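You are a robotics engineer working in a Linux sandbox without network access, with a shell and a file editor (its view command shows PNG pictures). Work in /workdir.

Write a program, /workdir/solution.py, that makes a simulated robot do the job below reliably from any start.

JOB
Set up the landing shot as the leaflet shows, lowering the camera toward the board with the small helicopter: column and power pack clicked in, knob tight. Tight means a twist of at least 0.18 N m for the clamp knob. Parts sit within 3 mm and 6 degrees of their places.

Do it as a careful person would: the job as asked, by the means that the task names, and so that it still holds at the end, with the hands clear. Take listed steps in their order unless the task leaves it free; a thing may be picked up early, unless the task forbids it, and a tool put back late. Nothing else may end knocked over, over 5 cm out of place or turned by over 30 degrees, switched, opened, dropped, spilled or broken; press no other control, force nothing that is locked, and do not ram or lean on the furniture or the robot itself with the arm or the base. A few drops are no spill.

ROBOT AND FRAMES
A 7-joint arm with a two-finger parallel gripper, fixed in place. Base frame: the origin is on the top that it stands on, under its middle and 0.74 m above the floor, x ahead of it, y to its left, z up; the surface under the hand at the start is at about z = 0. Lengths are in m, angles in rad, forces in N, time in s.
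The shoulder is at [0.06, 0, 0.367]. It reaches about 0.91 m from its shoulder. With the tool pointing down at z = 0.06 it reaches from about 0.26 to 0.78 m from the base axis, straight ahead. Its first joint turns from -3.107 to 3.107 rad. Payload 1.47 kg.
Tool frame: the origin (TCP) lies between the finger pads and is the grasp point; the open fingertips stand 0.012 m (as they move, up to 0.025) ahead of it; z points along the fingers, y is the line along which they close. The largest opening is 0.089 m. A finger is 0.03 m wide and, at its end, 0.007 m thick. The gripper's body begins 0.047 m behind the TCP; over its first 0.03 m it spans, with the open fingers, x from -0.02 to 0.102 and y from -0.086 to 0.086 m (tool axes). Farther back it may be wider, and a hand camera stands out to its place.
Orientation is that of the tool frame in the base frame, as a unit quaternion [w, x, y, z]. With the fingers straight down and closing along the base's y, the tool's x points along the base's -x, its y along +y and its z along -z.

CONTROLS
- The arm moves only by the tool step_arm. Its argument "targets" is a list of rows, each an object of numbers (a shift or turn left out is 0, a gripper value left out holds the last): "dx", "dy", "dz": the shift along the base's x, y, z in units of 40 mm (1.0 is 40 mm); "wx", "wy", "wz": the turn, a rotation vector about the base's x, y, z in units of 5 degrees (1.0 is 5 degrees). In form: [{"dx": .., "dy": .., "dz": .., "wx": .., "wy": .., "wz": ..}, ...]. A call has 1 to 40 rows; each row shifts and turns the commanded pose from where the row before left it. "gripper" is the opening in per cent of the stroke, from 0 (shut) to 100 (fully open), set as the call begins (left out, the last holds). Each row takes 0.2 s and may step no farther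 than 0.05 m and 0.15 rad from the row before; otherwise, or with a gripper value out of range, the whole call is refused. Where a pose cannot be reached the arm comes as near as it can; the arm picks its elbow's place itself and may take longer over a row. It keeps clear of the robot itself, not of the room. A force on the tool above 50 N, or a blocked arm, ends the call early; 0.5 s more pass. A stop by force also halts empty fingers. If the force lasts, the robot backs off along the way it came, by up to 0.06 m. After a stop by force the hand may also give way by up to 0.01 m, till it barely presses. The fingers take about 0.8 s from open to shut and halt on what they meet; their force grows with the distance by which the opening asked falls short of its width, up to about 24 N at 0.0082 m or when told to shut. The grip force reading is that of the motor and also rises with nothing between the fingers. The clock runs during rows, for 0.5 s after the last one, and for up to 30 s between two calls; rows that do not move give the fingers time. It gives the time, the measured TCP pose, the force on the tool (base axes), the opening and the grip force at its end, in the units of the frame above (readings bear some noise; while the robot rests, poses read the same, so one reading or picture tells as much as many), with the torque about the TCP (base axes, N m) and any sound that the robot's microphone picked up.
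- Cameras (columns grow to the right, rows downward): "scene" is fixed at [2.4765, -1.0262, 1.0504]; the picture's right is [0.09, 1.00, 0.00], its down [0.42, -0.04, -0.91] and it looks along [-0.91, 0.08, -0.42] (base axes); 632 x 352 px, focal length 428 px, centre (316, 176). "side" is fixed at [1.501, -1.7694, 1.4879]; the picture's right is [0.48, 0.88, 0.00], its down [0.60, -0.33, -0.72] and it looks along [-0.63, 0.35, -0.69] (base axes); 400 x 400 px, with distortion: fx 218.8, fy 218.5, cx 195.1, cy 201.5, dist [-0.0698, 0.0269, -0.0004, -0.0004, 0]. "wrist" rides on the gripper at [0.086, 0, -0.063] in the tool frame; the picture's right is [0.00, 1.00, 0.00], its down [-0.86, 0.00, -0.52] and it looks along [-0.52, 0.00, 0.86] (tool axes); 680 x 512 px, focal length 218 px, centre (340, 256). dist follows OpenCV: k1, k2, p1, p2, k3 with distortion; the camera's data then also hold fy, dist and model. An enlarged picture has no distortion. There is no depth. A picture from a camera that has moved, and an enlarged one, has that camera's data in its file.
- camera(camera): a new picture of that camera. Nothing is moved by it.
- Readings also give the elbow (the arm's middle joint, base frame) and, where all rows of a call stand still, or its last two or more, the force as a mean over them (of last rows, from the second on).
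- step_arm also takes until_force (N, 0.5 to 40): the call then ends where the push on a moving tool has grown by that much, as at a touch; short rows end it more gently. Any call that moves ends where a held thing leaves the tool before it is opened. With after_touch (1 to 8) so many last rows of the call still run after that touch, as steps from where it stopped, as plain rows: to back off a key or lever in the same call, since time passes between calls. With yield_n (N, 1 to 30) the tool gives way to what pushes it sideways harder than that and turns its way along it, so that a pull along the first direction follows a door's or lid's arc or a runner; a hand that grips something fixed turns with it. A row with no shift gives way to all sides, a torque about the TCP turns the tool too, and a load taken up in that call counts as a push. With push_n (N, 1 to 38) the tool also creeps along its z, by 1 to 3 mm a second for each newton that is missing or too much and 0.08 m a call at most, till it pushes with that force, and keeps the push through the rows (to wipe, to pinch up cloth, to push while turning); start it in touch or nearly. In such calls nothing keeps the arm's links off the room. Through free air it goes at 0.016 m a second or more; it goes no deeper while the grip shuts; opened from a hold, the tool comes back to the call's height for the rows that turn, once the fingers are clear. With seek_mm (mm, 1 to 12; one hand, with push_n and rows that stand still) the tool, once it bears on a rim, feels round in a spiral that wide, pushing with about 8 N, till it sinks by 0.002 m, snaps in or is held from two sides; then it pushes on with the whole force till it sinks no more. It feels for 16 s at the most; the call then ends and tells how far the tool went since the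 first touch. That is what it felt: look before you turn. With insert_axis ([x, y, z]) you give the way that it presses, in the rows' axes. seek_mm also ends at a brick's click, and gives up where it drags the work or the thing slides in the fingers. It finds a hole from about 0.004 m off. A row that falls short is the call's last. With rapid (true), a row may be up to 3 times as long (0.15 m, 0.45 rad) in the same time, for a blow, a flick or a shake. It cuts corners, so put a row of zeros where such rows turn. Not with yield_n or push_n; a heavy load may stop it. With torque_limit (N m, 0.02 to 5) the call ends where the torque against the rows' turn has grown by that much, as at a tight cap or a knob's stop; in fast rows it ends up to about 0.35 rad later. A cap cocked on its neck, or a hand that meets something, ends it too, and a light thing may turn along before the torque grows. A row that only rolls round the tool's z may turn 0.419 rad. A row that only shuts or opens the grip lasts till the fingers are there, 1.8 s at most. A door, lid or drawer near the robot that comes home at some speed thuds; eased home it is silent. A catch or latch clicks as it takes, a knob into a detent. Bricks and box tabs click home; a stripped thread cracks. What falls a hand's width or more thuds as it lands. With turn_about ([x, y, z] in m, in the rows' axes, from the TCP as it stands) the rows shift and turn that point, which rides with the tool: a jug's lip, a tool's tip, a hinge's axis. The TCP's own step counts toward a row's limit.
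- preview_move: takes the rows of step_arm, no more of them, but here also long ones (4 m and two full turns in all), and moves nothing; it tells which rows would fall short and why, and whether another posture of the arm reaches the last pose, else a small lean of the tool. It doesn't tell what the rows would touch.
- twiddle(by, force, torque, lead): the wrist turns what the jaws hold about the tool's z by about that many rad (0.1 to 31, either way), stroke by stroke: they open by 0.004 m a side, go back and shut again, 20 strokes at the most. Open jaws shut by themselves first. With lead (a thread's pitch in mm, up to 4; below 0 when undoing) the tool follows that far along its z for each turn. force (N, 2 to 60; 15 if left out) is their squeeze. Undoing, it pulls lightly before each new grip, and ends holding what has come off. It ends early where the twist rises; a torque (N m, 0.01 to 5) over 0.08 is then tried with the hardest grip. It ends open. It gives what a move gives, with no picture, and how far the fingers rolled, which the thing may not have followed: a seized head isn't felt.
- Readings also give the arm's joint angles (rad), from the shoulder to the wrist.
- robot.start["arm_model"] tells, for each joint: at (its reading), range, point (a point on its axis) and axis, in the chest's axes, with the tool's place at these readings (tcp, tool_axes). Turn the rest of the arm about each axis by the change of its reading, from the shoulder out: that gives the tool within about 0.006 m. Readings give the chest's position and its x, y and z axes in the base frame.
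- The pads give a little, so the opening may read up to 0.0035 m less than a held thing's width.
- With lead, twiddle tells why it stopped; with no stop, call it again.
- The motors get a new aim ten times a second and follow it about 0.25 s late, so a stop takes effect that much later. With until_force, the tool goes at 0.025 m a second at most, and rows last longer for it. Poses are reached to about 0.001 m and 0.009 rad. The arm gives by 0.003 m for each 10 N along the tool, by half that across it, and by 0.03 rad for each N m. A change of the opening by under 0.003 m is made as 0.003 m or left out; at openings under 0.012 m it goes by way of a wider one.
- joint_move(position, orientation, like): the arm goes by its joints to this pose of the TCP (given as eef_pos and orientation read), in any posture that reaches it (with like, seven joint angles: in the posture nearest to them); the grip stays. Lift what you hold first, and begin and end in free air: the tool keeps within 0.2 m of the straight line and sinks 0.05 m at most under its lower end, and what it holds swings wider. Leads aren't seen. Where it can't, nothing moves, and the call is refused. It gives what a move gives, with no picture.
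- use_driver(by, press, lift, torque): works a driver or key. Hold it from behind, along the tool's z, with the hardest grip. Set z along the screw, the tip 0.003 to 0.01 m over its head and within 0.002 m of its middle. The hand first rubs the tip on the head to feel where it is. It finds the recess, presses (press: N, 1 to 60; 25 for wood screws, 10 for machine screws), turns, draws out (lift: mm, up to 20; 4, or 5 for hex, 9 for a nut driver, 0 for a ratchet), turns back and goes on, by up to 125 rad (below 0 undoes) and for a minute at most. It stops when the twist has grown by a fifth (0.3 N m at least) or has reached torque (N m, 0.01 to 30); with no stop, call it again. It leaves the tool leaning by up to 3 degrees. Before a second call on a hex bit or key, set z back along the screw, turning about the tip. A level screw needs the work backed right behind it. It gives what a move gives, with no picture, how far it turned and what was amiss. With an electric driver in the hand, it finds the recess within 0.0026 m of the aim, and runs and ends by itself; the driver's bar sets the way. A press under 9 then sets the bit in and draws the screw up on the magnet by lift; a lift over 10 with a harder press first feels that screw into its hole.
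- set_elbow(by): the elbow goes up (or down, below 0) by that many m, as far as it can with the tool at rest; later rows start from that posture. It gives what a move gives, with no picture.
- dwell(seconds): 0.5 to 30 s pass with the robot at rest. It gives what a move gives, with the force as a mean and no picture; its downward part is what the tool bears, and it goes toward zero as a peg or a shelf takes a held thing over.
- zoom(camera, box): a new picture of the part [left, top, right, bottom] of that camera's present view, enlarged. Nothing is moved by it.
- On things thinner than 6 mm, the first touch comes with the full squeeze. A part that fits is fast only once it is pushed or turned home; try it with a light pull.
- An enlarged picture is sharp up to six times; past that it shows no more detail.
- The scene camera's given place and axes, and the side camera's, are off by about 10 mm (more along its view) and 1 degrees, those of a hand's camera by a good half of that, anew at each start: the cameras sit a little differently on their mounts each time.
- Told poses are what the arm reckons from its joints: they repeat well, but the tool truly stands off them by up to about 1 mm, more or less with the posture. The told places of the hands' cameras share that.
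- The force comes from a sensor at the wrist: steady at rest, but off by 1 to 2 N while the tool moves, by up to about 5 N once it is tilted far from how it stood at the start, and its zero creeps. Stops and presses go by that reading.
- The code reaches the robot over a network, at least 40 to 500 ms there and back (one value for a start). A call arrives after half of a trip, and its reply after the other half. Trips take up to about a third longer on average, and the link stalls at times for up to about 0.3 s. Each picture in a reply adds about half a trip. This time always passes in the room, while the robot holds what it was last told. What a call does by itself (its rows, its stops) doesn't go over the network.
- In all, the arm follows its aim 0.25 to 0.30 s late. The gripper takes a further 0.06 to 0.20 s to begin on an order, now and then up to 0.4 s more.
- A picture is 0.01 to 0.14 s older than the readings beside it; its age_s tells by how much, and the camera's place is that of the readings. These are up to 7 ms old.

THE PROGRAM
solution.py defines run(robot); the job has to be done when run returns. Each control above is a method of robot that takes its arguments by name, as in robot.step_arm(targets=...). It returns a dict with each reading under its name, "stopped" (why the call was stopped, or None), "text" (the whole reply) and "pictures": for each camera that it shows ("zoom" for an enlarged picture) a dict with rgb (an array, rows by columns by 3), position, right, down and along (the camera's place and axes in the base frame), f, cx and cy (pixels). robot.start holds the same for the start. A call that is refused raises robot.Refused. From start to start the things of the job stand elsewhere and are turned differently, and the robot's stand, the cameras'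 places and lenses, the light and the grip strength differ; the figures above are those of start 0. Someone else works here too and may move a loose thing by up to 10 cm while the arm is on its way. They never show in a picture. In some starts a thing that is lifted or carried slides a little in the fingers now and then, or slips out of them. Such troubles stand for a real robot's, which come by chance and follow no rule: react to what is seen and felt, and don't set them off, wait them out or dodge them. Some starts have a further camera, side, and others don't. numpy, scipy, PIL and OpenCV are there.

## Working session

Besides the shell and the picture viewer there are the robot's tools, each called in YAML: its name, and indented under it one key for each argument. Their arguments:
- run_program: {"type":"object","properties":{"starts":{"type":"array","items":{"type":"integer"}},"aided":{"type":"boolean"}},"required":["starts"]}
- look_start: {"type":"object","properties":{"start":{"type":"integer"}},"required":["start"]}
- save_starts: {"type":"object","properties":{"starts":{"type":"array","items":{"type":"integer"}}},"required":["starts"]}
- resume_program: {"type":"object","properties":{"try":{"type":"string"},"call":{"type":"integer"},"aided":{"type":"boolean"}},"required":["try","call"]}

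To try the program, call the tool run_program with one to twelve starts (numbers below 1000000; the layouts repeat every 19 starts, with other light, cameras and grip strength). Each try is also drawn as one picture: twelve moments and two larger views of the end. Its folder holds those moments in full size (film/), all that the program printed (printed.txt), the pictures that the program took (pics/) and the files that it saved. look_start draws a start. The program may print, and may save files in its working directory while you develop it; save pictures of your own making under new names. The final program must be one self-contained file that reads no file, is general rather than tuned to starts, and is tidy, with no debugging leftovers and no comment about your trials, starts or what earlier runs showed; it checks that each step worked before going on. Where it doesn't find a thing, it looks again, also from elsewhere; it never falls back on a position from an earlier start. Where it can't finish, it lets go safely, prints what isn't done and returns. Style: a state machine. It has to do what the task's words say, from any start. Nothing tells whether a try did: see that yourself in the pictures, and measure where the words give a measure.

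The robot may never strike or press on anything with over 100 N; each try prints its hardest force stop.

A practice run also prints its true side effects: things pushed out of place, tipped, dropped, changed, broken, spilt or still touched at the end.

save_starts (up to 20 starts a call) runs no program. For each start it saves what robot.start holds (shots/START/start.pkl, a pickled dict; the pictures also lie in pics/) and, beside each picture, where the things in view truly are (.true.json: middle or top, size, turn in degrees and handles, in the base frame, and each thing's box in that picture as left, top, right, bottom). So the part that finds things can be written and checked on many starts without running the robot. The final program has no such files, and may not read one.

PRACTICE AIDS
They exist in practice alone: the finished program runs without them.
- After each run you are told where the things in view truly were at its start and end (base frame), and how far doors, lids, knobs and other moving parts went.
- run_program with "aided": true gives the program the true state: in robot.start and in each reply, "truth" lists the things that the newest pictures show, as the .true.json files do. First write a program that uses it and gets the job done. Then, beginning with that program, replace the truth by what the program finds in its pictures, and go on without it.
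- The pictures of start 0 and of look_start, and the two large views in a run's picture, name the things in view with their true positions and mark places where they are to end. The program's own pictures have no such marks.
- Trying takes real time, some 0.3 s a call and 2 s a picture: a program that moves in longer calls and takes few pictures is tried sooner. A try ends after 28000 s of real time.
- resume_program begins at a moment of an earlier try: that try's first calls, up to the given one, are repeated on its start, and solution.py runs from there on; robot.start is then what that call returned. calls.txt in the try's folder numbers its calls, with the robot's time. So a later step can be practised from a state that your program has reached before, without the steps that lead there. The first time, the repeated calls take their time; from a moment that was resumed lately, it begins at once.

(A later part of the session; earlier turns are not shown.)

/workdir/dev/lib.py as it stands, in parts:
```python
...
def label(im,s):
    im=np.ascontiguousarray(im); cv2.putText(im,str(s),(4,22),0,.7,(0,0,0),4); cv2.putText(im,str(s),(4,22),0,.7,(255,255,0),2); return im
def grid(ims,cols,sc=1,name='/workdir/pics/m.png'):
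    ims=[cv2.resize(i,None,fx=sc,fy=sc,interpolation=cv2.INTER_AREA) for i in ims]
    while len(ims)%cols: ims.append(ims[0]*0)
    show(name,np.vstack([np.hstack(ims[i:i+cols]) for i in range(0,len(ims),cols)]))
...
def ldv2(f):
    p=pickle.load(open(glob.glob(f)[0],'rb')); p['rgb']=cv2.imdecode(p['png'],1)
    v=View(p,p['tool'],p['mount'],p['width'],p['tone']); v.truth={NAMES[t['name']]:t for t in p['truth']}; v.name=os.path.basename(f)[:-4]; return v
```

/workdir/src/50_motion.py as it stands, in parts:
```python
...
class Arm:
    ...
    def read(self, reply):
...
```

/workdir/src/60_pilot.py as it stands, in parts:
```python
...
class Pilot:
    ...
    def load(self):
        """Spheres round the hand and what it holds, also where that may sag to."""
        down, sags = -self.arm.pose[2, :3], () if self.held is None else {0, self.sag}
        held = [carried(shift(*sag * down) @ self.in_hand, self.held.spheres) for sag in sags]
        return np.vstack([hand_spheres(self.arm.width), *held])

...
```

```bash
cd /workdir; cat src/20_parts.py
```

```text
# --------------------------------------------------------------- the parts
ROUND = 24


class Grip:
    """Two opposite sides for the pads, given in mm: the closing axis, their distance and points between them
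    (or pairs of facing points on them), of which the pads must cover a share with a margin. With less
    margin than firm the grip is a makeshift, which only serves to move or turn the part on the table."""

    def __init__(self, axis, width, points, share=0.3, margin=3., firm=0., cost=0.):
        self.axis, self.share, self.cost = np.array(axis, float), share, cost
        self.width, self.margin, self.firm = width / 1000, margin / 1000, firm / 1000
        self.points = np.reshape(points, (len(points), -1, 3))[::1 + len(points) // 80] / 1000


def corner_grips(one, other, points):
    """The grips across the corners of a block with these two sides."""
    diagonals = np.add(one, other), np.subtract(one, other)
    return [Grip(unit(diagonal), norm(diagonal), points, margin=4.5, firm=np.inf) for diagonal in diagonals]


def patch(xs, ys, zs):
    """A grid of points over these three spans."""
    return list(itertools.product(*(np.linspace(a, b, 1 + int((b - a) / 2.5)) for a, b in (xs, ys, zs))))


class Part:
    """A part's model and what the leaflet asks of it.

    Its frame is at the middle of its foot. It sits at the offset seat from the part that bears it (or
    from the board), goes in by depth, looks the same in folds turns about its z, has its weight (N)
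    at balance and stands on the points of its hull (by default its shape's). Lengths are given in mm.
    """

    def __init__(self, name, shape, boxes, grips, colour, seat, depth, folds, weight, balance, bearer=None, hull=None):
        self.name, self.shape, self.boxes, self.grips, self.colour = name, shape, boxes, grips, colour
        self.seat, self.depth, self.bearer = shift(*np.array(seat) / 1000), depth / 1000, bearer
        self.folds, self.weight, self.balance = folds, weight, np.array(balance) / 1000
        self.hull = shape.v if hull is None else hull / 1000
        self.twins = np.array([flat(0, 0, 2 * np.pi * k / folds) for k in range(folds)])
        cells = np.unique(np.round(shape.points / 0.008), axis=0, return_index=True)[1]
        self.spheres = np.column_stack([shape.points[cells], np.full(len(cells), 0.002)])
        self.stances, self.rests = self.find_stances(0.0015), self.find_stances(-0.0035)

    def find_stances(self, least):
        """The poses on a table with its balance point this far within its foot: upright, then the steadiest."""
        v, found = self.hull - self.balance, []
        for normal in np.unique(np.round(ConvexHull(v).equations[:, :3], 4), axis=0):
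            R = Rot.align_vectors([-UP], [normal])[0].as_matrix()
            points = v @ R.T
            foot = ConvexHull(points[points[:, 2] < points[:, 2].min() + 0.0004, :2], qhull_options='QJ')
            found.append((-foot.equations[:, 2].max(), R))
        kept = [np.eye(3)]
        for margin, R in sorted(found, key=lambda entry: -entry[0]):
            if margin > least and all((self.twins[:, :3, :3] @ R[2] @ other[2]).max() < 0.96 for other in kept):
                kept.append(R)
        return [self.set_on_table(R) for R in kept]

    def set_on_table(self, R):
        """The pose with this attitude in which it touches the table, with its balance point over the origin."""
        return frame(R, (*-R[:2] @ self.balance, -(self.hull @ R[2]).min()))

    def rights_itself(self, R, stance):
        """Whether the part, let go in this attitude, rolls into this stance."""
        v, up = self.hull - self.balance, R[2]
        for _ in range(80):
            foot = v[(v @ up).argmin()]
            up = unit(up + 0.015 * unit(foot - (foot @ up) * up))
        return (self.twins[:, :3, :3] @ up @ stance[2, :3]).max() > 0.98

    def turned_like(self, T, like):
        """Of the poses that look the same as T, the one nearest to like."""
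        yaw, step = yaw_of(inv(T) @ like), 2 * np.pi / self.folds
        return T @ flat(0, 0, yaw if self.folds == ROUND else step * round(yaw / step))

    def is_near(self, T, other):
        """Whether the part lies much the same in two poses."""
        return norm(apply(self.turned_like(T, other), self.shape.v) - apply(other, self.shape.v)).max() < 0.007


def boulder(name, corners, flats, colour, crater, balance):
    """A boulder also rests on flats, each given as the way up and the height of its middle when it does.
    It is gripped where its outermost points face each other, with the pads well past both, and rather not
    across its length, where it tends to turn."""
    hull, grips = np.array(corners), []
    for *up, height in flats:
        hull += np.outer(np.maximum(0, ((0, 0, 15) - hull) @ unit(np.array(up)) - height), unit(np.array(up)))
    hull[:, 2] = np.maximum(hull[:, 2], 0)
    points = 1000 * Shape(lump(hull, core=(0, 0, 14))).points
    for rise, count in ((0, 18), (0.4, 9), (-0.4, 9), (0.8, 6), (-0.8, 6), (1.2, 3), (-1.2, 3), (np.pi / 2, 1)):
        for axis in (turn(0, 0, k * np.pi / count) @ turn(0, rise, 0)[:, 0] for k in range(count)):
            along = points @ axis
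            near, far = points[along < along.min() + 1.5], points[along > along.max() - 1.5]
            pairs = np.array(list(itertools.product(near, far)))
            pairs = pairs[unit(pairs[:, 1] - pairs[:, 0]) @ axis > 0.96]
            if len(pairs):
                width = np.ptp(along) - 1.5
                grips.append(Grip(axis, width, pairs, share=0, margin=4.5, firm=6.5, cost=0.12 * max(0, width - 38)))
    boxes = [box(*np.ptp(points[:, :2], axis=0), 0, points[:, 2].max())]
    shape = Shape(lump(corners, core=(0, 0, 14)), crease=3)
    return Part(name, shape, boxes, grips, colour, (*crater, GROUND), 7, 1, 0.8, balance, hull=hull)


def helicopter_shape():
    solids = [block(27.4, 27.4, 15, 40), post(4.8, 40, 65, n=12), block(29.5, 29.5, 65, 69.5)]
    for a, b in itertools.product((-1, 1), repeat=2):
        solids += [post(3.4, 0, 4, 24.1 * a, 24.1 * b, 12), rod((24.1 * a, 24.1 * b, 4), (17 * a, 17 * b, 35), 1.5)]
    blade = [(x, side * y, z) for x, y in ((5, 3.5), (20.6, 6.6), (62.7, 2.4)) for side in (-1, 1) for z in (-0.6, 0.6)]
    solids += [turned(lump(blade), 0, 0, yaw + half, to=(0, 0, z))
               for yaw, z in ((0.175, 48.8), (-0.175, 57.7)) for half in (0, np.pi)]
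    return Shape(*solids, spacing=3., crease=1.)


def camera_shape():
    profile = [(44 - 6 * (1 - np.sin(a)), 3 * (1 - np.cos(a))) for a in np.arange(4) * np.pi / 6]
    rings = [(side, 33 + z) for side, z in profile] + [(side, 67 - z) for side, z in profile[::-1]]
    rim = [(38, 28, 67), (38, 28, 75), (33.6, 23.6, 75), (30.6, 20.6, 73.5), (30.6, 20.6, 67)]
    return Shape(post(13.8, 0, 33), loft([rounded_square(side, max(side / 2 - 19, 0.2), z) for side, z in rings]),
                 loft([square(*ring) for ring in rim], hollow=True))


X, Y = (1, 0, 0), (0, 1, 0)
BLACK_BOULDER = boulder('black boulder', [
    (-5.7, -13.3, 0), (18.9, 0.4, 0), (1, -17.2, 0.4), (6.8, 10.3, 0.5), (17.5, -3.6, 0.5), (18.5, -3.1, 0.7),
    (-9.6, 13.2, 0.8), (17, 3.4, 1.3), (-1.1, -17.6, 1.9), (7.3, 10.9, 2.3), (-10, -10.3, 3.1), (-8.7, -12.5, 3.5),
    (-3.1, -16.9, 3.7), (-13, -5.2, 4), (-13.9, -8, 5.2), (-1.1, -18.5, 5.7), (19.5, 4.3, 6.7), (-16.3, 6, 6.8),
    (-16.5, 7.6, 8.1), (-18.5, -4.2, 8.7), (-4.8, -17.5, 9.2), (-15.1, -12.1, 10.1), (-20, 1.4, 10.5),
    (1.3, -18.6, 10.8), (-20.1, -6.9, 11), (-0.1, -18.8, 11), (-5.6, 15.1, 13.7), (-11.8, -16.3, 14.5),
    (-15.1, -14.1, 15.4), (-21.3, -8.5, 16), (-9.3, -17.6, 16.8), (-13.2, -14.8, 16.9), (-19.1, -10.6, 17.3),
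    (-2.4, -18.4, 17.4), (-20.6, -6.7, 17.5), (-6.3, -16.6, 19.4), (5.4, -17.1, 20.5), (-3.6, 17.4, 20.8),
    (-17.4, 5.3, 21.8), (10, 16.3, 22.5), (-1.3, 17.5, 22.7), (5.6, -15.8, 23.1), (9.5, -14.2, 23.3), (-5, 16.7, 23.4),
    (20.5, 10.2, 24.4), (17.7, 11.3, 25.2), (6.8, 15.9, 25.4), (11.4, -12.5, 25.4), (20.6, 8.9, 25.5),
    (-10.8, 11.2, 25.6), (18.3, 8.8, 26.9), (17.7, -7, 27.2), (18.5, 2.8, 29), (3.1, 11.5, 29.1), (18, -3.2, 30),
    (10.3, 8.1, 30.6)],
    [(0.275, 0.253, -0.928, 10.2), (-0.17, -0.96, 0.23, 14.2), (-0.76, 0.65, 0.02, 16.2), (0.64, -0.77, -0.03, 16.2)],
    'dark', BLACK_CRATER, (1, -0.2, 13.8))
WHITE_BOULDER = boulder('white boulder', [
    (-2.7, -4, 0), (2.2, 11.7, 0), (9.4, 10.6, 0), (4.8, 11.4, 0.4), (14.4, 6.3, 0.5), (19.2, -6.5, 0.5),
    (11.8, -13.2, 0.6), (11.6, 10, 0.7), (-17.2, 10.3, 0.8), (5.4, 14.1, 0.8), (14.5, -12.2, 0.8), (-12.8, -11, 0.9),
    (21, -1.9, 1), (15.3, 7.2, 1.5), (-5.1, -9.3, 3), (-19, 11.8, 4.3), (21.4, 1.5, 4.3), (-11.9, -13.9, 4.6),
    (21.2, 1.5, 4.7), (20.1, -7.2, 5.5), (9.7, 17.2, 5.6), (2.6, 16, 5.8), (3.7, 17.3, 6.3), (19, 5.3, 6.8),
    (-1.8, -18.2, 8.4), (-14.6, -10.4, 8.6), (3.4, -19, 9), (15.6, 15.7, 10.6), (13.6, -15.1, 11.1),
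    (-16.8, 16.4, 12.2), (-20.8, 13.7, 13.3), (16.9, 14.8, 14.2), (-13.8, -8.2, 14.5), (-18.7, 16.1, 14.6),
    (17, -10.8, 15.7), (-16.8, -2.6, 15.8), (17.7, -9.5, 16.9), (17, -8.2, 19), (14.4, 8.6, 22.3), (14.2, 11.4, 22.5),
    (-19.6, 12.3, 23.3), (3, -12.1, 23.7), (12.1, 9.6, 24.2), (-18.2, 10.5, 25.3), (13.1, -5.5, 26.6),
    (-6.6, 11.6, 27), (-16.7, 11.6, 27.1), (-6.5, 11.3, 27.3), (13.6, -0.3, 27.5), (-10.9, 5.4, 27.7),
    (-13.4, 9, 28.1), (12.1, -4.7, 28.1), (-10.6, 9.1, 28.2), (1.7, -8.5, 28.4), (-6.2, 1.6, 29.9),
    (3.3, -6.1, 30.8)],
    [(0.66, 0.56, -0.5, 10.2), (-0.165, 0.965, -0.205, 14.2), (-0.04, -0.95, -0.31, 14.2), (-0.94, -0.09, -0.32, 16.2)],
    'pale', WHITE_CRATER, (0.9, 1.5, 12.4))
HELICOPTER = Part(
    'helicopter', helicopter_shape(),
    [box(55, 55, 0, 14), box(48, 48, 14, 26), box(42, 42, 26, 40), box(127, 27, 47, 59), box(29.5, 29.5, 40, 69.5)],
    [Grip(Y, 29.5, patch((-14, 14), (0, 0), (65, 69)), 0.7), Grip(X, 29.5, patch((0, 0), (-14, 14), (65, 69)), 0.7),
     *corner_grips((29.5, 0, 0), (0, 29.5, 0), [(0, 0, 67)])],
    'dark', (*LANDING_RING, GROUND), 7, 2, 0.8, (0, 0, 35))
COLUMN = Part(
    'column', Shape(loft([square(33, 33, 0), square(36, 36, 1.5), square(36, 36, 43)]), block(22, 22, 43, 140),
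                    block(14, 14, 140, 155), post(3.9, 155, 172, n=16)),
    [box(36, 36, 0, 43), box(22, 22, 43, 140), box(14, 14, 140, 172)],
    [Grip(X, 22, patch((0, 0), (-10, 10), (48, 138)), 0.6), Grip(X, 36, patch((0, 0), (-17, 17), (3, 42)), 0.2),
     *corner_grips((36, 0, 0), (0, 0, 43), patch((0, 0), (-17, 17), (21.5, 21.5)))],
    'pale', (*SOCKET, GROUND), 41, 4, 3.2, (0, 0, 57))
BRACKET = Part(
    'bracket', Shape(loft([square(s, s, z) for s, z in ((28.6, 0), (28.6, 18), (14.6, 18), (14.6, 0))], hollow=True),
                     block(17.7, 65.3, 0, 18, 0, -46.95),
                     tube([(27, 0), (27, 18), (22.5, 18), (20.4, 16), (20.4, 0)], 0, -105)),
    [box(28.6, 28.6, 0, 18), box(17.7, 70, 0, 18, 0, -47), drum(27, 0, 18, 0, -105)],
    [Grip(X, 28.6, patch((0, 0), (-14, 14), (1, 17))), Grip(X, 17.7, patch((0, 0), (-76, -16), (1, 17))),
     Grip(UP, 18, patch((-8, 8), (-76, -16), (9, 9))),
     *corner_grips((28.6, 0, 0), (0, 28.6, 0), patch((0, 0), (0, 0), (1, 17))),
     *(Grip(turn(0, 0, yaw)[:, 0], 54, patch((0, 0), (-105, -105), (1, 17)), 0.5, firm=np.inf, cost=1 + yaw ** 4)
       for yaw in (-1, -0.65, 0, 0.65, 1))],
    'blue', (0, 0, 140), 32, 1, 0.6, (0, -58, 9), COLUMN)
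KNOB = Part(
    'knob', Shape(tube([(16, 0), (16, 18), (4.3, 18), (4.3, 1), (5.6, 0)])), [drum(16, 0, 18)],
    [Grip(X, 32, patch((0, 0), (0, 0), (1, 17))), Grip(UP, 18, patch((-11, 11), (-11, 11), (9, 9)))],
    'red', (0, 0, 18), 14, ROUND, 0.4, (0, 0, 9), BRACKET)
LAMP = Part(
    'lamp', Shape(tube([(19.5, 0), (19.5, 22.5), (26, 22.5), (26, 34), (16.45, 34), (14.4, 32.4), (14.4, 0)])),
    [drum(19.5, 0, 22), drum(26, 22, 34)],
    [Grip(X, 52, patch((0, 0), (0, 0), (23.5, 33.5)), 0.4), Grip(X, 39, patch((0, 0), (0, 0), (1, 22)), 0.5)],
    'pale', (0, -105, -4), 22, ROUND, 0.3, (0, 0, 22), BRACKET)
CAMERA = Part(
    'camera', camera_shape(), [drum(13.8, 0, 33), box(44, 44, 33, 67), box(38, 28, 67, 75)],
    [Grip(X, 44, patch((0, 0), (-19, 19), (36, 64))), Grip(Y, 44, patch((-19, 19), (0, 0), (36, 64))),
     *(Grip(axis, 27.6, patch((0, 0), (0, 0), (2, 31)), firm=np.inf) for axis in (X, Y))],
    'dark', (0, 0, 2), 32, 2, 0.9, (0, 0, 42), LAMP)
PACK = Part(
    'power pack', Shape(loft([square(27, 17, 0), square(30, 20, 1.5), square(30, 20, 26)]), spacing=1.2),
    [box(30, 20, 0, 26)],
    [Grip(X, 30, patch((0, 0), (-9, 9), (2, 25))), Grip(Y, 20, patch((-14, 14), (0, 0), (2, 25))),
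     Grip(UP, 26, patch((-13, 13), (-8, 8), (13, 13))),
     *corner_grips((30, 0, 0), (0, 0, 26), patch((0, 0), (-9, 9), (13, 13)))],
    'yellow', (0, 0, 66.5), 8.5, 2, 0.3, (0, 0, 13), CAMERA)
BOULDERS = [BLACK_BOULDER, WHITE_BOULDER]
SCENERY = [*BOULDERS, HELICOPTER]
PARTS = [*SCENERY, COLUMN, BRACKET, KNOB, LAMP, CAMERA, PACK]
```

```bash
cd /workdir; for r in 172 176 179; do echo "#### $r"; grep -B6 "does not find its seat" runs/048_start$r/trace.txt | cut -c1-260; done; echo; echo '#### 181'; grep -n "camera" runs/048_start181/trace.txt | head -30 | cut -c1-200
```

```text
#### 172
  seat v053_align_column sup 0.79 change [-0.6 -2.  -0.7] 0.2
   #125 step_arm 1 [ 0.4  0.3 -1.2] {'until_force': 10} -> [368.4 408.1 138.6] F [ 0.2  0.7 -2.5] T [-130.  -20.   10.] w 21.8 
== seat_column t 220.8 call 125 cpu 55
   #126 step_arm 27 [  0.   0. -53.] {'until_force': 5} -> [368.4 407.3 130.6] F [-0.5 -2.7  0.7] T [-310.   50.   60.] w 21.8 stopped in row 6: touch
  left 39.9
   #127 step_arm 3 [0 0 0] {'push_n': 8, 'seek_mm': 3, 'insert_axis': [0, 0, -1]} -> [368.3 405.6 116.3] F [-0.6 -1.5  2.9] T [-160.   10.  -40.] w 21.8 the tool went since the first touch: [-0.0007, -0.0015, -0.0138] | stopped in row 3: it sank and bears agai
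  TROUBLE the column does not find its seat
--
  seat v109_align_power-pack sup 0.55 change [-2.6  0.2  0.2] 1.1
   #327 step_arm 1 [-0.7 -1.   1.3] {'until_force': 10} -> [245.8 431.8 269.3] F [-0.6  0.3  0.9] T [  0. 170. -60.] w 30.0 
== seat_power-pack t 770.5 call 327 cpu 128
   #328 step_arm 9 [  0.    0.  -17.9] {'until_force': 5} -> [245.5 431.8 258.2] F [-0.9  0.1  2.3] T [-10.  70. -90.] w 30.0 stopped in row 9: touch
  left 1.4
   #329 step_arm 3 [0 0 0] {'push_n': 8, 'seek_mm': 3, 'insert_axis': [0, 0, -1]} -> [246.1 432.9 252.3] F [-0.9 -0.9  8. ] T [ 10. 100. -90.] w 30.0 the tool went since the first touch: [0.0007, 0.0008, -0.0057] | heard: snap | stopped in row 3: it sank and b
  TROUBLE the power pack does not find its seat
#### 176
  held v028_align_black-boulder sup 0.86 0.88 2 change [ 0.  0. -0.] [ 0.1 -0.1  0.1] err [0.  0.6 0.3] 0.6
  seat v028_align_black-boulder sup 0.68 change [ 0.  -0.3 -0.4] -0.0
   #49 step_arm 1 [0.1 0.4 0.2] {'until_force': 10} -> [ 378.6 -169.3   69.6] F [-0.1  0.  -0.6] T [  0. -20.   0.] w 29.5 
== seat_black-boulder t 84.7 call 49 cpu 34
   #50 step_arm 10 [  0.    0.  -19.9] {'until_force': 3} -> [ 379.3 -168.8   66.6] F [-0.3  0.1  0.3] T [  0. -30.   0.] w 29.5 stopped in row 3: touch
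  left 11.7
  TROUBLE the black boulder does not find its seat
#### 179
  seat v062_align_column sup 0.85 change [-1.   0.7 -0.4] 0.0
   #164 step_arm 1 [-0.2 -0.2  0.1] {'until_force': 10} -> [498.  321.  142.4] F [ 0.8  1.4 -4.8] T [-120. -200. -150.] w 22.1 
== seat_column t 263.5 call 164 cpu 66
   #165 step_arm 27 [  0.   0. -53.] {'until_force': 5} -> [498.2 320.4 130.4] F [ 0.9  1.1 -5. ] T [-150. -210. -170.] w 22.1 stopped in row 8: touch
  left 36.0
   #166 step_arm 3 [0 0 0] {'push_n': 8, 'seek_mm': 3, 'insert_axis': [0, 0, -1]} -> [497.2 319.5 110. ] F [ 0.2  0.2 -0.7] T [-120. -180. -160.] w 22.1 the tool went since the first touch: [-0.0006, -0.0012, -0.02] | stopped in row 3: it sank and bears again,
  TROUBLE the column does not find its seat

#### 181
17:  locate v009_survey_ camera 0.82 err [ 0.3 -1.4 -0.5] -179.7
372:== approach_camera t 719.8 call 282 cpu 92
375:  locate v100_approach_camera camera 0.27 err [-32.2   5.8  15.5] tilt 0/90
376:== choose_camera t 729.4 call 286 cpu 92
377:== survey_camera t 729.4 call 286 cpu 92
379:  locate v102_survey_camera camera 0.07 err [-410.8 -196.4   15.5] tilt 0/90
380:  locate v103_survey_camera camera 0.12 err [ -10.3 -202.4   15.5] tilt 0/90
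381:  locate v104_survey_camera camera 0.21 err [-870.2   85.    15.5] tilt 0/90
382:  locate v105_survey_camera camera 0.26 err [-25.1  -2.1  15.5] tilt 0/90
383:  locate v106_survey_camera camera 0.23 err [-25.3  -2.6  15.5] tilt 0/90
385:  locate v108_survey_camera camera 0.25 err [-26.5  21.7  15.5] tilt 0/90
386:  locate v109_survey_camera camera 0.25 err [-277.5  601.8   15.5] tilt 0/90
388:  locate v111_survey_camera camera 0.06 err [-208.5 -186.5   15.5] tilt 0/90
389:  locate v112_survey_camera camera 0.31 err [-38.7  -0.6  15.5] tilt 0/90
390:  locate v113_survey_camera camera 0.2 err [-885.6   84.4   15.5] tilt 0/90
393:  locate v116_survey_camera camera 0.11 err [-192.5  572.    15.5] tilt 0/90
394:  locate v117_survey_camera camera 0.23 err [-887.7  107.4   15.5] tilt 0/90
396:  locate v119_survey_camera camera 0.28 err [-33.9  30.6  15.4] tilt 0/90
400:  locate v122_survey_camera camera 0.27 err [-32.5  -5.2  15.5] tilt 0/90
402:  locate v124_survey_camera camera 0.09 err [-630.  -211.2   15.5] tilt 0/90
403:  locate v125_survey_camera camera 0.04 err [-398.3 -288.9   15.5] tilt 0/90
404:  locate v126_survey_camera camera 0.04 err [-156.2  661.5   15.5] tilt 0/90
406:  locate v128_survey_camera camera 0.56 err [-0.1 -0.8  1.4] tilt 90/90
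410:  locate v131_survey_camera camera 0.49 err [-0.8 -0.3  0.6] tilt 90/90
411:== choose_camera t 804.5 call 331 cpu 120
412:  TROUBLE no way to grasp the camera
413:== recover_camera t 804.5 call 331 cpu 121
415:== survey_camera t 819.9 call 332 cpu 121
416:== choose_camera t 819.9 call 332 cpu 121
420:  locate v134_choose_camera camera 0.5 err [-0.4 -0.8 -0.4] tilt 89/90
```

```bash
cd /workdir; sed -n 1,150p src/50_motion.py
```

```text
# -------------------------------------------------------------- kinematics
class Kinematics:
    """Forward and inverse kinematics for many poses at once, from the robot's own arm model."""

    def __init__(self, start):
        model, chest = start['arm_model'], np.array(start['chest position'])
        self.at = np.array(model['at'])
        self.lo, self.hi = np.array(model['range']).T
        self.point, self.axis = np.array(model['point']) + chest, unit(np.array(model['axis']))
        self.tool = frame(Rot.from_matrix(np.array(model['tool_axes']).T).as_matrix(), model['tcp'] + chest)
        self.cross = np.cross(np.eye(3), self.axis[:, None])
        self.bends = np.linspace(3.1, 0.42, 60)
        span = self.forward(np.outer(self.bends, np.eye(7)[3]))[1][:, 4] - self.point[1]
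        self.spans, self.leans = norm(span), np.arctan2(span[:, 0], span[:, 2])

    def forward(self, q):
        """Tool poses, points on the joints' axes and those axes for rows of joint angles."""
        d = np.atleast_2d(q) - self.at
        R, t = np.broadcast_to(np.eye(3), (len(d), 3, 3)), np.zeros((len(d), 3))
        points, axes = np.empty((2, len(d), 7, 3))
        sin, versine = np.sin(d)[..., None, None], 1 - np.cos(d)[..., None, None]
        for j, K in enumerate(self.cross):
            points[:, j], axes[:, j] = R @ self.point[j] + t, R @ self.axis[j]
            R = R @ (np.eye(3) + sin[:, j] * K + versine[:, j] * (K @ K))
            t = points[:, j] - R @ self.point[j]
        T = np.tile(np.eye(4), (len(d), 1, 1))
        T[:, :3, :3], T[:, :3, 3] = R, t
        return T @ self.tool, points, axes

    def inverse(self, goals, q, rounds=20, margin=0.06):
        """Damped least squares from the seeds q; gives the angles and which rows reached their goal."""
        lo, hi = self.lo + margin, self.hi - margin
        q = np.clip(np.atleast_2d(q), lo, hi)
        goals, live = np.broadcast_to(goals, (len(q), 4, 4)), np.arange(len(q))
        for _ in range(rounds):
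            T, points, axes = self.forward(q[live])
            spin = Rot.from_matrix(goals[live, :3, :3] @ T[:, :3, :3].transpose(0, 2, 1)).as_rotvec()
            miss = np.hstack([goals[live, :3, 3] - T[:, :3, 3], 0.3 * spin])
            J = np.concatenate([np.cross(axes, T[:, None, :3, 3] - points), 0.3 * axes], 2).transpose(0, 2, 1)
            off = norm(miss) > 2e-4
            live, miss, J = live[off], miss[off], J[off]
            if not len(live):
                break
            size = norm(miss)[:, None]
            miss, damping = miss * np.minimum(1, 0.12 / size), (1e-5 + 0.02 * np.minimum(size, 0.1))[..., None]
            for _ in range(2):
                Jt = J.transpose(0, 2, 1)
                dq = (Jt @ np.linalg.solve(J @ Jt + damping * np.eye(6), miss[..., None]))[..., 0]
                J = J * ~(((q[live] <= lo) & (dq < 0)) | ((q[live] >= hi) & (dq > 0)))[:, None]
            q[live] = np.clip(q[live] + dq, lo, hi)
        return q, ~np.isin(np.arange(len(q)), live)

    def seeds(self, goals):
        """For each goal, rough postures with the elbow up or to a side and the wrist either way."""
        out = []
        span = apply(goals, (0, 0, -0.247)) - self.point[1]
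        reach = np.hypot(span[:, 0], span[:, 1])
        span[:, :2] *= (1 - 0.04 / np.maximum(reach, 0.08))[:, None]
        for swing in (0, 0.7, -0.7):
            q = np.zeros((len(goals), 7))
            q[:, 2], q[:, 3] = swing, np.interp(norm(span), self.spans, self.bends)
            q[:, 1] = np.arctan2(norm(span[:, :2]), span[:, 2]) - np.interp(norm(span), self.spans, self.leans)
            wrist = self.forward(q)[1][:, 4] - self.point[1]
            q[:, 0] = np.arctan2(span[:, 1], span[:, 0]) - np.arctan2(wrist[:, 1], wrist[:, 0])
            M = self.forward(q)[0][:, :3, :3].transpose(0, 2, 1) @ goals[:, :3, :3]
            for way in (1, -1):
                q[:, 4] = np.arctan2(-way * M[:, 1, 2], -way * M[:, 0, 2])
                q[:, 5] = way * np.arccos(np.clip(M[:, 2, 2], -1, 1))
                q[:, 6] = np.arctan2(-way * M[:, 2, 1], way * M[:, 2, 0])
                out.append(q.copy())
        return np.stack(out, 1)

    def strain(self, q):
        """How awkward postures are: near the joints' ends, stretched out or with the elbow swung aside."""
        room = np.minimum(q - self.lo, self.hi - q)
        return ((np.maximum(0, 1 - room / 0.45) ** 2).sum(-1) + np.maximum(0, 1.1 - q[..., 3])
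                + 0.15 * np.abs(q[..., 2]) + 0.05 * np.abs(q[..., 4]) + 0.3 * (q[..., 5] < 0.25))


# ---------------------------------------------------------------- planning
def clearance(spheres, boxes):
    """The least gap between each set of spheres (..., n, 4) and the boxes, up to 0.05."""
    points, radii = spheres[..., :3].reshape(-1, 3), spheres[..., 3].ravel()
    gap = np.full(len(points), 0.05)
    for T, half, rounded in boxes:
        span = np.abs(T[:3, :3]) @ half + 0.05
        near = np.nonzero(np.abs(points[:, 0] - T[0, 3]) - radii < span[0])[0]
        near = near[(np.abs(points[near, 1:] - T[1:3, 3]) - radii[near, None] < span[1:]).all(1)]
        if len(near):
            local = np.abs((points[near] - T[:3, 3]) @ T[:3, :3])
            out = np.column_stack([norm(local[:, :2]) - half[0], local[:, 2] - half[2]]) if rounded else local - half
            gap[near] = np.minimum(gap[near], norm(np.maximum(out, 0)) + np.minimum(out.max(1), 0) - radii[near])
    return gap.reshape(spheres.shape[:-1]).min(-1)


def lowest(T, spheres):
    """The height of the lowest point of spheres that ride on one pose or on each of a stack of poses."""
    return (T[..., 2, :3] @ spheres[:, :3].T - spheres[:, 3]).min(-1) + T[..., 2, 3]


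def placed(T, boxes):
    return [(T @ pose, half, rounded) for pose, half, rounded in boxes]


def carried(T, spheres):
    """Spheres (n, 4) carried by one pose or by each of a stack of poses."""
    centres = apply(T, spheres[:, :3])
    return np.concatenate([centres, np.broadcast_to(spheres[:, 3:], centres.shape[:-1] + (1,))], -1)


class Planner:
    """Finds clear postures and clear ways between them."""

    def __init__(self, start):
        self.kin = Kinematics(start)
        self.random = np.random.default_rng(0)

    def gaps(self, q, boxes, load=None):
        """For rows of joint angles, the least gap of the arm's links and of the spheres riding on the tool."""
        T, points, axes = self.kin.forward(q)
        shoulder, elbow, wrist, flange = points[:, 1], points[:, 3], points[:, 4], T[:, :3, 3] - 0.247 * T[:, :3, 2]
        links = [(wrist - s * axes[:, 4], r) for s, r in ((0, 0.062), (0.07, 0.068), (0.15, 0.066), (0.23, 0.066))]
        links += [(wrist + s * axes[:, 5], 0.052) for s in (-0.04, 0.04)]
        links += [((wrist + flange) / 2, 0.056), (elbow, 0.1), (elbow / 2 + (wrist - 0.23 * axes[:, 4]) / 2, 0.075)]
        spheres = np.stack([np.column_stack([centre, np.full(len(T), r)]) for centre, r in links], 1)
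        gap = np.minimum(clearance(spheres, boxes), (spheres[..., 2] - spheres[..., 3]).min(1))
        if load is not None:
            spheres = carried(T, load)
            gap = np.minimum(gap, clearance(spheres, boxes))
            for share in (0.3, 0.65, 1):
                upper_arm = shoulder + share * (elbow - shoulder)
                gap = np.minimum(gap, (norm(spheres[..., :3] - upper_arm[:, None]) - spheres[..., 3]).min(1) - 0.085)
        return gap

    def postures(self, tracks, boxes, near=None):
        """For each track of tool poses (n, k, 4, 4), the best posture at its first pose from which the
        arm follows all of it with its links clear, and that posture's cost (infinite without one)."""
        seeds = self.kin.seeds(tracks[:, -1])
        if near is not None:
            seeds = np.concatenate([seeds, np.broadcast_to(near, (len(seeds), 1, 7))], 1)
        n, m = seeds.shape[:2]
        q, cost, live = seeds.reshape(-1, 7), np.zeros(n * m), np.arange(n * m)
        for k in reversed(range(tracks.shape[1])):
            if len(live):
                new, good = self.kin.inverse(tracks[live // m, k], q[live])
                if k < tracks.shape[1] - 1:
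                    good &= np.abs(new - q[live]).max(1) < 0.9
                gap = self.gaps(new, boxes)
```

```bash
cd /workdir; python - <<'E'
import pickle,glob
last=None
for f in sorted(glob.glob('runs/048_start181/v*.pkl')):
    p=pickle.load(open(f,'rb'))
    for t in p['truth']:
        if t['name']=='descent camera':
            k=(tuple(round(x,3) for x in t['centre']),t['tilt'],t['yaw'])
            if k!=last: print(f,k); last=k
E
grep -n "^==" runs/048_start181/trace.txt | cut -c1-60 | awk '{printf "%s %s | ", $1,$2} END {print ""}' | cut -c1-2500
```

```text
runs/048_start181/v001_find_board_.pkl ((0.894, -0.014, 0.038), 0, -120.0)
runs/048_start181/v099_approach_camera.pkl ((0.987, -0.031, 0.022), 90, -104.0)
1:== find_board_ | 2:== calibrate_ | 10:== find_leaflet_ | 12:== survey_ | 54:== choose_ | 55:== approach_black-boulder | 59:== pick_black-boulder | 66:== carry_black-boulder | 69:== align_black-boulder | 76:== seat_black-boulder | 79:== release_black-boulder | 82:== check_black-boulder | 88:== choose_black-boulder | 89:== approach_white-boulder | 97:== pick_white-boulder | 104:== carry_white-boulder | 111:== align_white-boulder | 118:== seat_white-boulder | 121:== release_white-boulder | 125:== check_white-boulder | 131:== choose_white-boulder | 132:== approach_helicopter | 136:== pick_helicopter | 143:== carry_helicopter | 146:== align_helicopter | 153:== seat_helicopter | 156:== release_helicopter | 159:== check_helicopter | 165:== choose_helicopter | 166:== approach_column | 171:== pick_column | 178:== carry_column | 191:== align_column | 198:== seat_column | 202:== release_column | 205:== press_column | 221:== check_column | 229:== choose_column | 230:== approach_bracket | 235:== pick_bracket | 242:== carry_bracket | 246:== align_bracket | 253:==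 seat_bracket | 256:== release_bracket | 259:== check_bracket | 266:== choose_bracket | 267:== approach_knob | 271:== pick_knob | 278:== carry_knob | 281:== set_down_knob | 289:== choose_knob | 294:== approach_knob | 297:== pick_knob | 304:== carry_knob | 309:== align_knob | 316:== seat_knob | 319:== tighten_knob | 325:== check_knob | 335:== choose_knob | 336:== approach_lamp | 340:== pick_lamp | 347:== carry_lamp | 351:== align_lamp | 358:== seat_lamp | 361:== release_lamp | 364:== check_lamp | 371:== choose_lamp | 372:== approach_camera | 376:== choose_camera | 377:== survey_camera | 411:== choose_camera | 413:== recover_camera | 415:== survey_camera | 416:== choose_camera | 422:== recover_camera | 424:== survey_camera | 425:== choose_camera | 431:== recover_camera | 433:== survey_camera | 434:== choose_camera | 440:== recover_camera | 442:== survey_camera | 443:== choose_camera | 449:== recover_camera | 451:== survey_camera | 452:== choose_camera | 458:== recover_camera | 460:== survey_camera | 461:== choose_camera | 467:== recover_camera | 469:== survey_camera | 470:== choose_camera | 476:== recover_camera | 478:== survey_camera | 479:== choose_camera | 485:== recover_camera | 487:== survey_camera | 488:== choose_camera | 494:== recover_camera | 496:== survey_camera | 497:== choose_camera | 503:== recover_camera | 505:== survey_camera | 506:== choose_camera | 511:== give_up_camera | 
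```

```bash
cd /workdir; sed -n 266,376p runs/048_start181/trace.txt | grep -v -E "^  (held|seat)" | cut -c1-210; python - <<'E'
import pickle,glob,json
# which views actually list the camera (truth is cached in the log), look at pics json
import os
print(os.listdir('/workdir/runs/048_start181')[:5]); print(len(glob.glob('/workdir/runs/048_start181/pics/*')), sorted(glob.glob('/workdir/runs/048_start181/pics/*'))[:6])
E
```

```text
== choose_bracket t 406.3 call 200 cpu 69
== approach_knob t 406.3 call 200 cpu 77
   #201 step_arm 1 [0 0 0] {'gripper': 60.811} -> [561.5 277.9 271.4] F [ 0.6  0.1 -0.2] T [-50.  90. -40.] w 55.1 
   #202 swing [748.9 149.  110.5] [0.22, 0.91, -0.0, 1.4, 0.03, 0.57, -0.07] off 0.01
  locate v074_approach_knob knob 1.25 err [-0.9 -0.4  0.2] -67.3
== pick_knob t 419.8 call 204 cpu 77
   #205 step_arm 2 [ -1.3   0.4 -25.6]  -> [748.1 149.9  85.3] F [0.7 0.3 0. ] T [-40. 120.   0.] w 55.1 
  locate v075_pick_knob knob 1.28 err [-0.  -0.3  0.4] -67.0
   #208 step_arm 1 [ 0.7 -0.1 -0. ]  -> [748.6 149.3  85. ] F [0.5 0.6 0.1] T [-80. 100. -10.] w 55.1 
   #209 step_arm 12 [ 13.7   3.7 -53.2] {'until_force': 5} -> [762.4 152.5  31.9] F [0.2 0.2 0.2] T [-20.  60.   0.] w 55.1 
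   #210 step_arm 1 [0 0 0] {'gripper': 0.0} -> [762.1 152.6  31.8] F [0.2 0.4 0. ] T [-50.  60. -10.] w 31.3 
   #211 step_arm 8 [ 0.   0.  89.8]  -> [761.6 153.  121.7] F [ 0.5  0.2 -0.5] T [-30.  90.   0.] w 31.3 
== carry_knob t 432.9 call 211 cpu 77
   #213 swing [ 451.5 -155.6  121.7] [-0.5, 0.33, 0.04, 2.26, 0.28, 0.75, -2.52] off 0.03
== set_down_knob t 437.5 call 213 cpu 77
   #215 step_arm 3 [  0.    0.1 -60. ] {'until_force': 10} -> [ 452.  -155.9   61.5] F [ 0.2  0.4 -0.1] T [-70.  60.  10.] w 31.3 
   #216 step_arm 18 [  0.   0. -35.] {'until_force': 3} -> [ 451.8 -156.    32.1] F [-0.4  0.3  0.3] T [-40. -10. -20.] w 31.3 stopped in row 18: touch
  left 0.7
   #217 step_arm 1 [0 0 0] {'gripper': 61.712} -> [ 451.8 -156.    32.1] F [-0.2  0.3 -0.1] T [-30. -10. -10.] w 55.1 
   #218 step_arm 7 [  3.7 -14.4  53. ]  -> [ 455.  -170.7   85.5] F [0.  0.6 0. ] T [-90.  30.   0.] w 55.1 
   #219 step_arm 3 [ 0.  0. 25.]  -> [ 454.6 -170.2  110.2] F [ 0.1  0.6 -0.2] T [-70.  40.  10.] w 55.1 
== choose_knob t 451.7 call 219 cpu 77
   #220 swing [ 447.3 -147.   138.6] [-0.3, 0.33, -0.02, 2.18, -0.11, 0.92, -0.24] off 0.01
   #222 swing [ 489.2 -108.6  125.9] [-0.21, 0.44, -0.01, 2.05, -0.08, 0.94, 1.4] off 0.01
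   #224 swing [ 483.7 -191.7  127.5] [-0.39, 0.48, 0.01, 1.97, -0.14, 0.97, -1.85] off 0.02
  locate v080_choose_knob knob 0.79 err [ 0.6 -0.4  1.2] -72.6
== approach_knob t 464.8 call 225 cpu 81
   #226 swing [ 450.8 -149.   107.8] [0.35, 0.36, -0.66, 2.42, 0.49, 0.48, -0.72] off 0.01
  locate v082_approach_knob knob 1.32 err [-0.3 -0.2  1.2] -179.0
== pick_knob t 471.6 call 228 cpu 81
   #229 step_arm 1 [ -0.9   0.2 -19.1]  -> [ 450.1 -149.8   88.2] F [ 0.3  0.5 -0.2] T [-80.  50.   0.] w 55.1 
  locate v083_pick_knob knob 1.3 err [ 0.1 -0.7  1.1] -179.6
   #232 step_arm 1 [ 0.3 -0.3 -0.1]  -> [ 449.8 -149.4   88.2] F [ 0.1  0.4 -0.5] T [-60.  40.   0.] w 55.1 
   #233 step_arm 12 [  0.1  -0.1 -55.1] {'until_force': 5} -> [ 450.2 -149.8   33.2] F [-0.1  0.3 -0.4] T [-50.  10.   0.] w 55.1 
   #234 step_arm 1 [0 0 0] {'gripper': 0.0} -> [ 450.3 -149.6   33.5] F [ 0.1  0.4 -0.1] T [-60.  30.   0.] w 31.9 
   #235 step_arm 8 [ 0.   0.  86.5]  -> [ 450.6 -149.1  119.9] F [ 0.3  0.3 -0.5] T [-60.  50. -10.] w 31.9 
== carry_knob t 484.1 call 235 cpu 82
   #237 swing [ 451.2 -149.2  200.2] [0.52, 0.05, -0.89, 2.4, 0.07, 0.71, -0.42] off 0.06
   #238 swing [520.1 270.4 290.5] [0.51, 0.24, 0.02, 1.85, 0.0, 1.04, -0.78] off 0.02
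   #239 swing [519.9 269.7 255.2] [0.51, 0.28, 0.02, 1.91, 0.0, 0.95, -0.78] off 0.02
== align_knob t 490.0 call 239 cpu 82
   #241 step_arm 3 [  0.7   1.2 -22.2] {'until_force': 10} -> [521.  270.1 233.1] F [ 0.2  0.5 -0.6] T [-80.  50.   0.] w 31.3 
   #243 step_arm 1 [-0.2 -0.  -0.1] {'until_force': 10} -> [521.  270.1 233.3] F [ 0.2  0.4 -0.7] T [-70.  50.  10.] w 31.3 
== seat_knob t 494.6 call 243 cpu 82
   #244 step_arm 11 [  0.    0.  -20.1] {'until_force': 5} -> [520.3 270.1 217.1] F [ 0.2 -0.1  0.6] T [-60. 120.   0.] w 31.3 stopped in row 11: touch
  left -0.9
== tighten_knob t 497.8 call 244 cpu 82
   #245 twiddle 0 [0 0 0] {'by': 20, 'force': 15, 'torque': 0.26, 'lead': 1.25} -> [520.8 269.6 213.9] F [ 0.1  0.6 -0.5] T [-130.   20.    0.] w 47.3 fingers rolled: 19.722 | strokes: 7
   #246 twiddle 0 [0 0 0] {'by': 20, 'force': 15, 'torque': 0.26, 'lead': 1.25} -> [520.5 269.2 212. ] F [-0.   0.5 -0.2] T [-100.   20.  -10.] w 47.3 fingers rolled: 15.359 | strokes: 6
   #247 twiddle 0 [0 0 0] {'by': 20, 'force': 15, 'torque': 0.26, 'lead': 1.25} -> [520.3 269.5 211.4] F [ 0.1  0.3 -0.4] T [-50.  30. -20.] w 47.3 fingers rolled: 2.339 | strokes: 3 | stopped: the twist at the
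   #248 step_arm 1 [0 0 0] {'gripper': 79.73} -> [520.3 269.4 211.3] F [ 0.1  0.3 -0.5] T [-60.  40. -20.] w 71.3 
   #249 step_arm 7 [ 0.7 -0.6 55. ]  -> [520.5 268.8 266.8] F [ 0.2  0.2 -0.2] T [-40.  40. -20.] w 71.3 
== check_knob t 654.4 call 249 cpu 82
   #250 swing [479.6 339.9 286.5] [0.85, 0.66, 0.0, 1.25, -0.38, 1.7, 0.9] off 0.01
   #253 swing [595.6 173.7 312.9] [0.01, 0.87, 0.04, 0.95, 0.64, 1.93, -2.01] off 0.04
   #254 swing [596.6 174.3 233.6] [0.02, 0.94, 0.04, 1.04, 0.61, 1.8, -2.1] off 0.06
  placed bracket 0.76 off [-0.1 -0.1  0.4] [ 0.2  0.1 -0.2] err [-0.3 -0.5  1. ] -0.3 tilt 0
  placed knob 0.82 off [-0.4 -0.7 -0.1] [-0.3  0.7  0.4] err [-0.2 -1.4  1.2] -140.0 tilt 0
== choose_knob t 663.8 call 256 cpu 83
== approach_lamp t 663.8 call 256 cpu 88
   #257 step_arm 1 [0 0 0] {'gripper': 83.333} -> [596.2 174.  233.2] F [-0.5  0.  -0.1] T [  0. -20. -70.] w 73.9 
   #258 swing [769.2 319.1 107.6] [0.38, 1.13, 0.02, 1.1, 0.51, 0.52, 2.21] off 0.03
  locate v092_approach_lamp lamp 0.95 err [ 0.3 -0.7  0.6] -71.3
== pick_lamp t 678.5 call 260 cpu 89
   #261 step_arm 1 [-0.2  0.1 -7.9]  -> [768.9 319.1 100.2] F [-0.1  0.2 -0.3] T [ 10.  10. -40.] w 73.9 
  locate v093_pick_lamp lamp 0.92 err [ 0.7 -0.7  1.2] -79.6
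   #264 step_arm 1 [ 0.2 -0.   0.4]  -> [768.7 319.   99.9] F [-0.1  0.2 -0.3] T [ 10.   0. -40.] w 73.9 
   #265 step_arm 11 [ 16.8  21.9 -47.6] {'until_force': 5} -> [785.2 340.9  52.6] F [0.  0.4 0.1] T [-50.  20. -50.] w 73.9 
   #266 step_arm 1 [0 0 0] {'gripper': 0.0} -> [785.1 341.1  53.1] F [-0.1  0.5  0.2] T [-70.  20. -60.] w 51.3 
   #267 step_arm 8 [ 0.   0.  86.4]  -> [784.9 341.4 138.4] F [ 0.3  0.2 -0.7] T [  0.  50. -20.] w 51.3 
== carry_lamp t 691.5 call 267 cpu 89
   #269 swing [521.3 164.2 294.3] [0.2, 0.48, 0.02, 1.48, 0.23, 1.65, 0.46] off 0.02
   #270 swing [521.4 163.8 258.8] [0.21, 0.51, 0.02, 1.54, 0.23, 1.56, 0.44] off 0.02
== align_lamp t 696.9 call 270 cpu 89
   #272 step_arm 3 [ -0.3   0.5 -22.2] {'until_force': 10} -> [520.9 163.8 236.7] F [-0.3  0.1 -0.4] T [-20. -20. -20.] w 51.3 
   #274 step_arm 1 [-0.1 -0.1 -0. ] {'until_force': 10} -> [521.  163.8 237. ] F [-0.3  0.3 -0.5] T [-50. -10. -10.] w 51.3 
== seat_lamp t 701.5 call 274 cpu 89
   #275 step_arm 18 [  0.    0.  -35.1] {'until_force': 5} -> [522.  164.1 207.3] F [-0.7  0.6  0.9] T [-110.  -40.    0.] w 51.3 stopped in row 18: touch
  left 0.6
== release_lamp t 706.2 call 275 cpu 89
   #276 step_arm 1 [0 0 0] {'gripper': 84.234} -> [521.1 164.4 207.3] F [-0.3  0.5  0.1] T [-70. -30.   0.] w 75.1 
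   #277 step_arm 7 [26.4 -7.  47.7]  -> [547.9 156.4 254.9] F [-0.1 -0.2 -0.5] T [ 10.  40. -50.] w 75.1 
== check_lamp t 710.1 call 277 cpu 89
   #278 swing [548.1 157.1 289.9] [0.19, 0.58, 0.02, 1.35, 0.22, 1.69, 0.44] off 0.0
   #279 swing [477.9 236.4 271.3] [0.69, 0.39, 0.04, 1.72, -0.45, 1.48, 0.88] off 0.04
   #281 swing [559.5 231.6 274.2] [0.61, 0.6, 0.04, 1.4, -0.49, 1.54, -2.39] off 0.03
  placed lamp 0.79 off [ 0.5 -0.4 -0.3] [-0.7  0.1 -0. ] err [-0.1 -0.9  0.5] 24.7 tilt 0
== choose_lamp t 719.8 call 282 cpu 90
== approach_camera t 719.8 call 282 cpu 92
   #283 step_arm 1 [0 0 0] {'gripper': 74.324} -> [559.6 231.6 274.2] F [ 0.3  0.2 -0.3] T [-40.  60. -50.] w 66.4 
   #284 swing [853.4   8.6 110.8] [0.16, 1.15, -0.19, 1.13, -0.92, 0.34, 1.45] off 0.07
  locate v100_approach_camera camera 0.27 err [-32.2   5.8  15.5] tilt 0/90
== choose_camera t 729.4 call 286 cpu 92
['v001_find_board_.pkl', 's118_release_helicopter.pk', 'v035_pick_black-boulder.jpg', 'v082_approach_knob.pkl', 's339_survey_camera.pk']
334 ['/workdir/runs/048_start181/pics/000_scene.json', '/workdir/runs/048_start181/pics/000_scene.png', '/workdir/runs/048_start181/pics/000_side.json', '/workdir/runs/048_start181/pics/000_side.png', '/workdir/runs/048_start181/pics/000_wrist.json', '/workdir/runs/048_start181/pics/000_wrist.png']
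```

```bash
cd /workdir; python - <<'E'
exec(open('/workdir/dev/lib.py').read())
ims=[]
for n in ('v009','v091','v099','v100','v128','v131'):
    v=ldv2('runs/048_start181/%s*.pkl'%n); ims.append(label(cv2.resize(v.rgb,(680,512)),v.name))
grid(ims,3,.75)
import json
for f in sorted(glob.glob('runs/048_start181/pics/*.true.json'))[:0]: print(f)
E
ls runs/048_start181/pics | sed -n 150,215p | tr '\n' ' '; ls runs/048_start181/film
```

```text
244_zoom.png 247_wrist.json 247_wrist.png 248_zoom.json 248_zoom.png 250_zoom.json 250_zoom.png 257_zoom.json 257_zoom.png 259_zoom.json 259_zoom.png 267_zoom.json 267_zoom.png 269_zoom.json 269_zoom.png 271_zoom.json 271_zoom.png 273_wrist.json 273_wrist.png 274_zoom.json 274_zoom.png 276_zoom.json 276_zoom.png 283_zoom.json 283_zoom.png 287_zoom.json 287_zoom.png 289_zoom.json 289_zoom.png 300_zoom.json 300_zoom.png 301_zoom.json 301_zoom.png 305_zoom.json 305_zoom.png 306_zoom.json 306_zoom.png 309_wrist.json 309_wrist.png 310_zoom.json 310_zoom.png 312_zoom.json 312_zoom.png 318_zoom.json 318_zoom.png 321_zoom.json 321_zoom.png 324_zoom.json 324_zoom.png 331_zoom.json 331_zoom.png 333_zoom.json 333_zoom.png 336_wrist.json 336_wrist.png 337_zoom.json 337_zoom.png 339_wrist.json 339_wrist.png 340_zoom.json 340_zoom.png 341_zoom.json 341_zoom.png 342_zoom.json 342_zoom.png 344_zoom.json 00_0s.png
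01_39s.png
02_75s.png
03_119s.png
04_165s.png
05_230s.png
06_290s.png
07_406s.png
08_662s.png
09_820s.png
10_979s.png
11_1092s.png
```

View /workdir/pics/m.png

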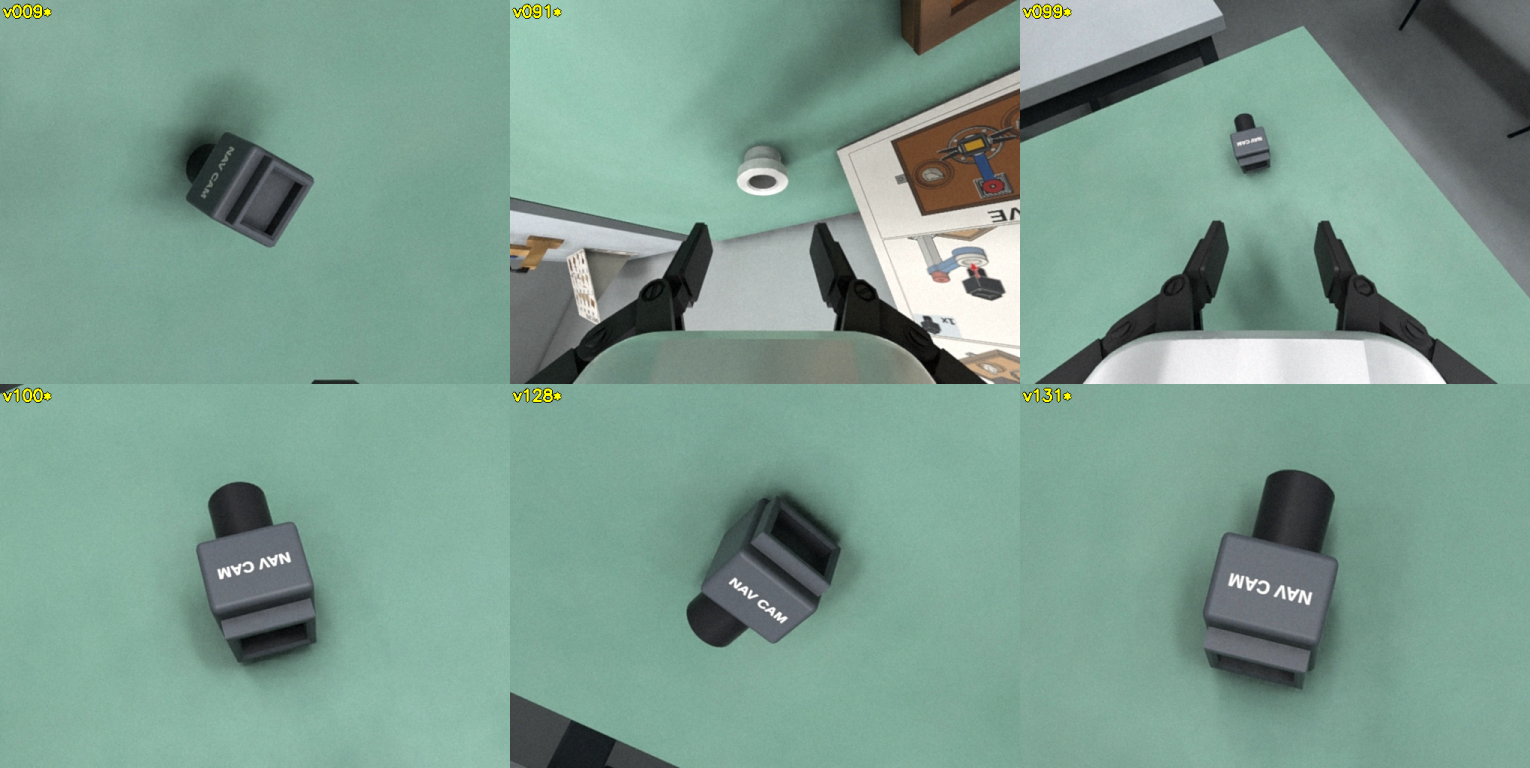

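```bash
cd /workdir; python - <<'E'
exec(open('/workdir/dev/lib.py').read())
ims=[]
for f in sorted(glob.glob('runs/048_start181/film/*.png'))[0:10]:
    im=cv2.imread(f)[...,::-1]; print(im.shape); ims.append(label(im.copy(),os.path.basename(f)))
grid([ims[i] for i in (0,1,4,7,8,9)],3,1)
E
```

```text
(400, 640, 3)
(400, 640, 3)
(400, 640, 3)
(400, 640, 3)
(400, 640, 3)
(400, 640, 3)
(400, 640, 3)
(400, 640, 3)
(400, 640, 3)
(400, 640, 3)
```

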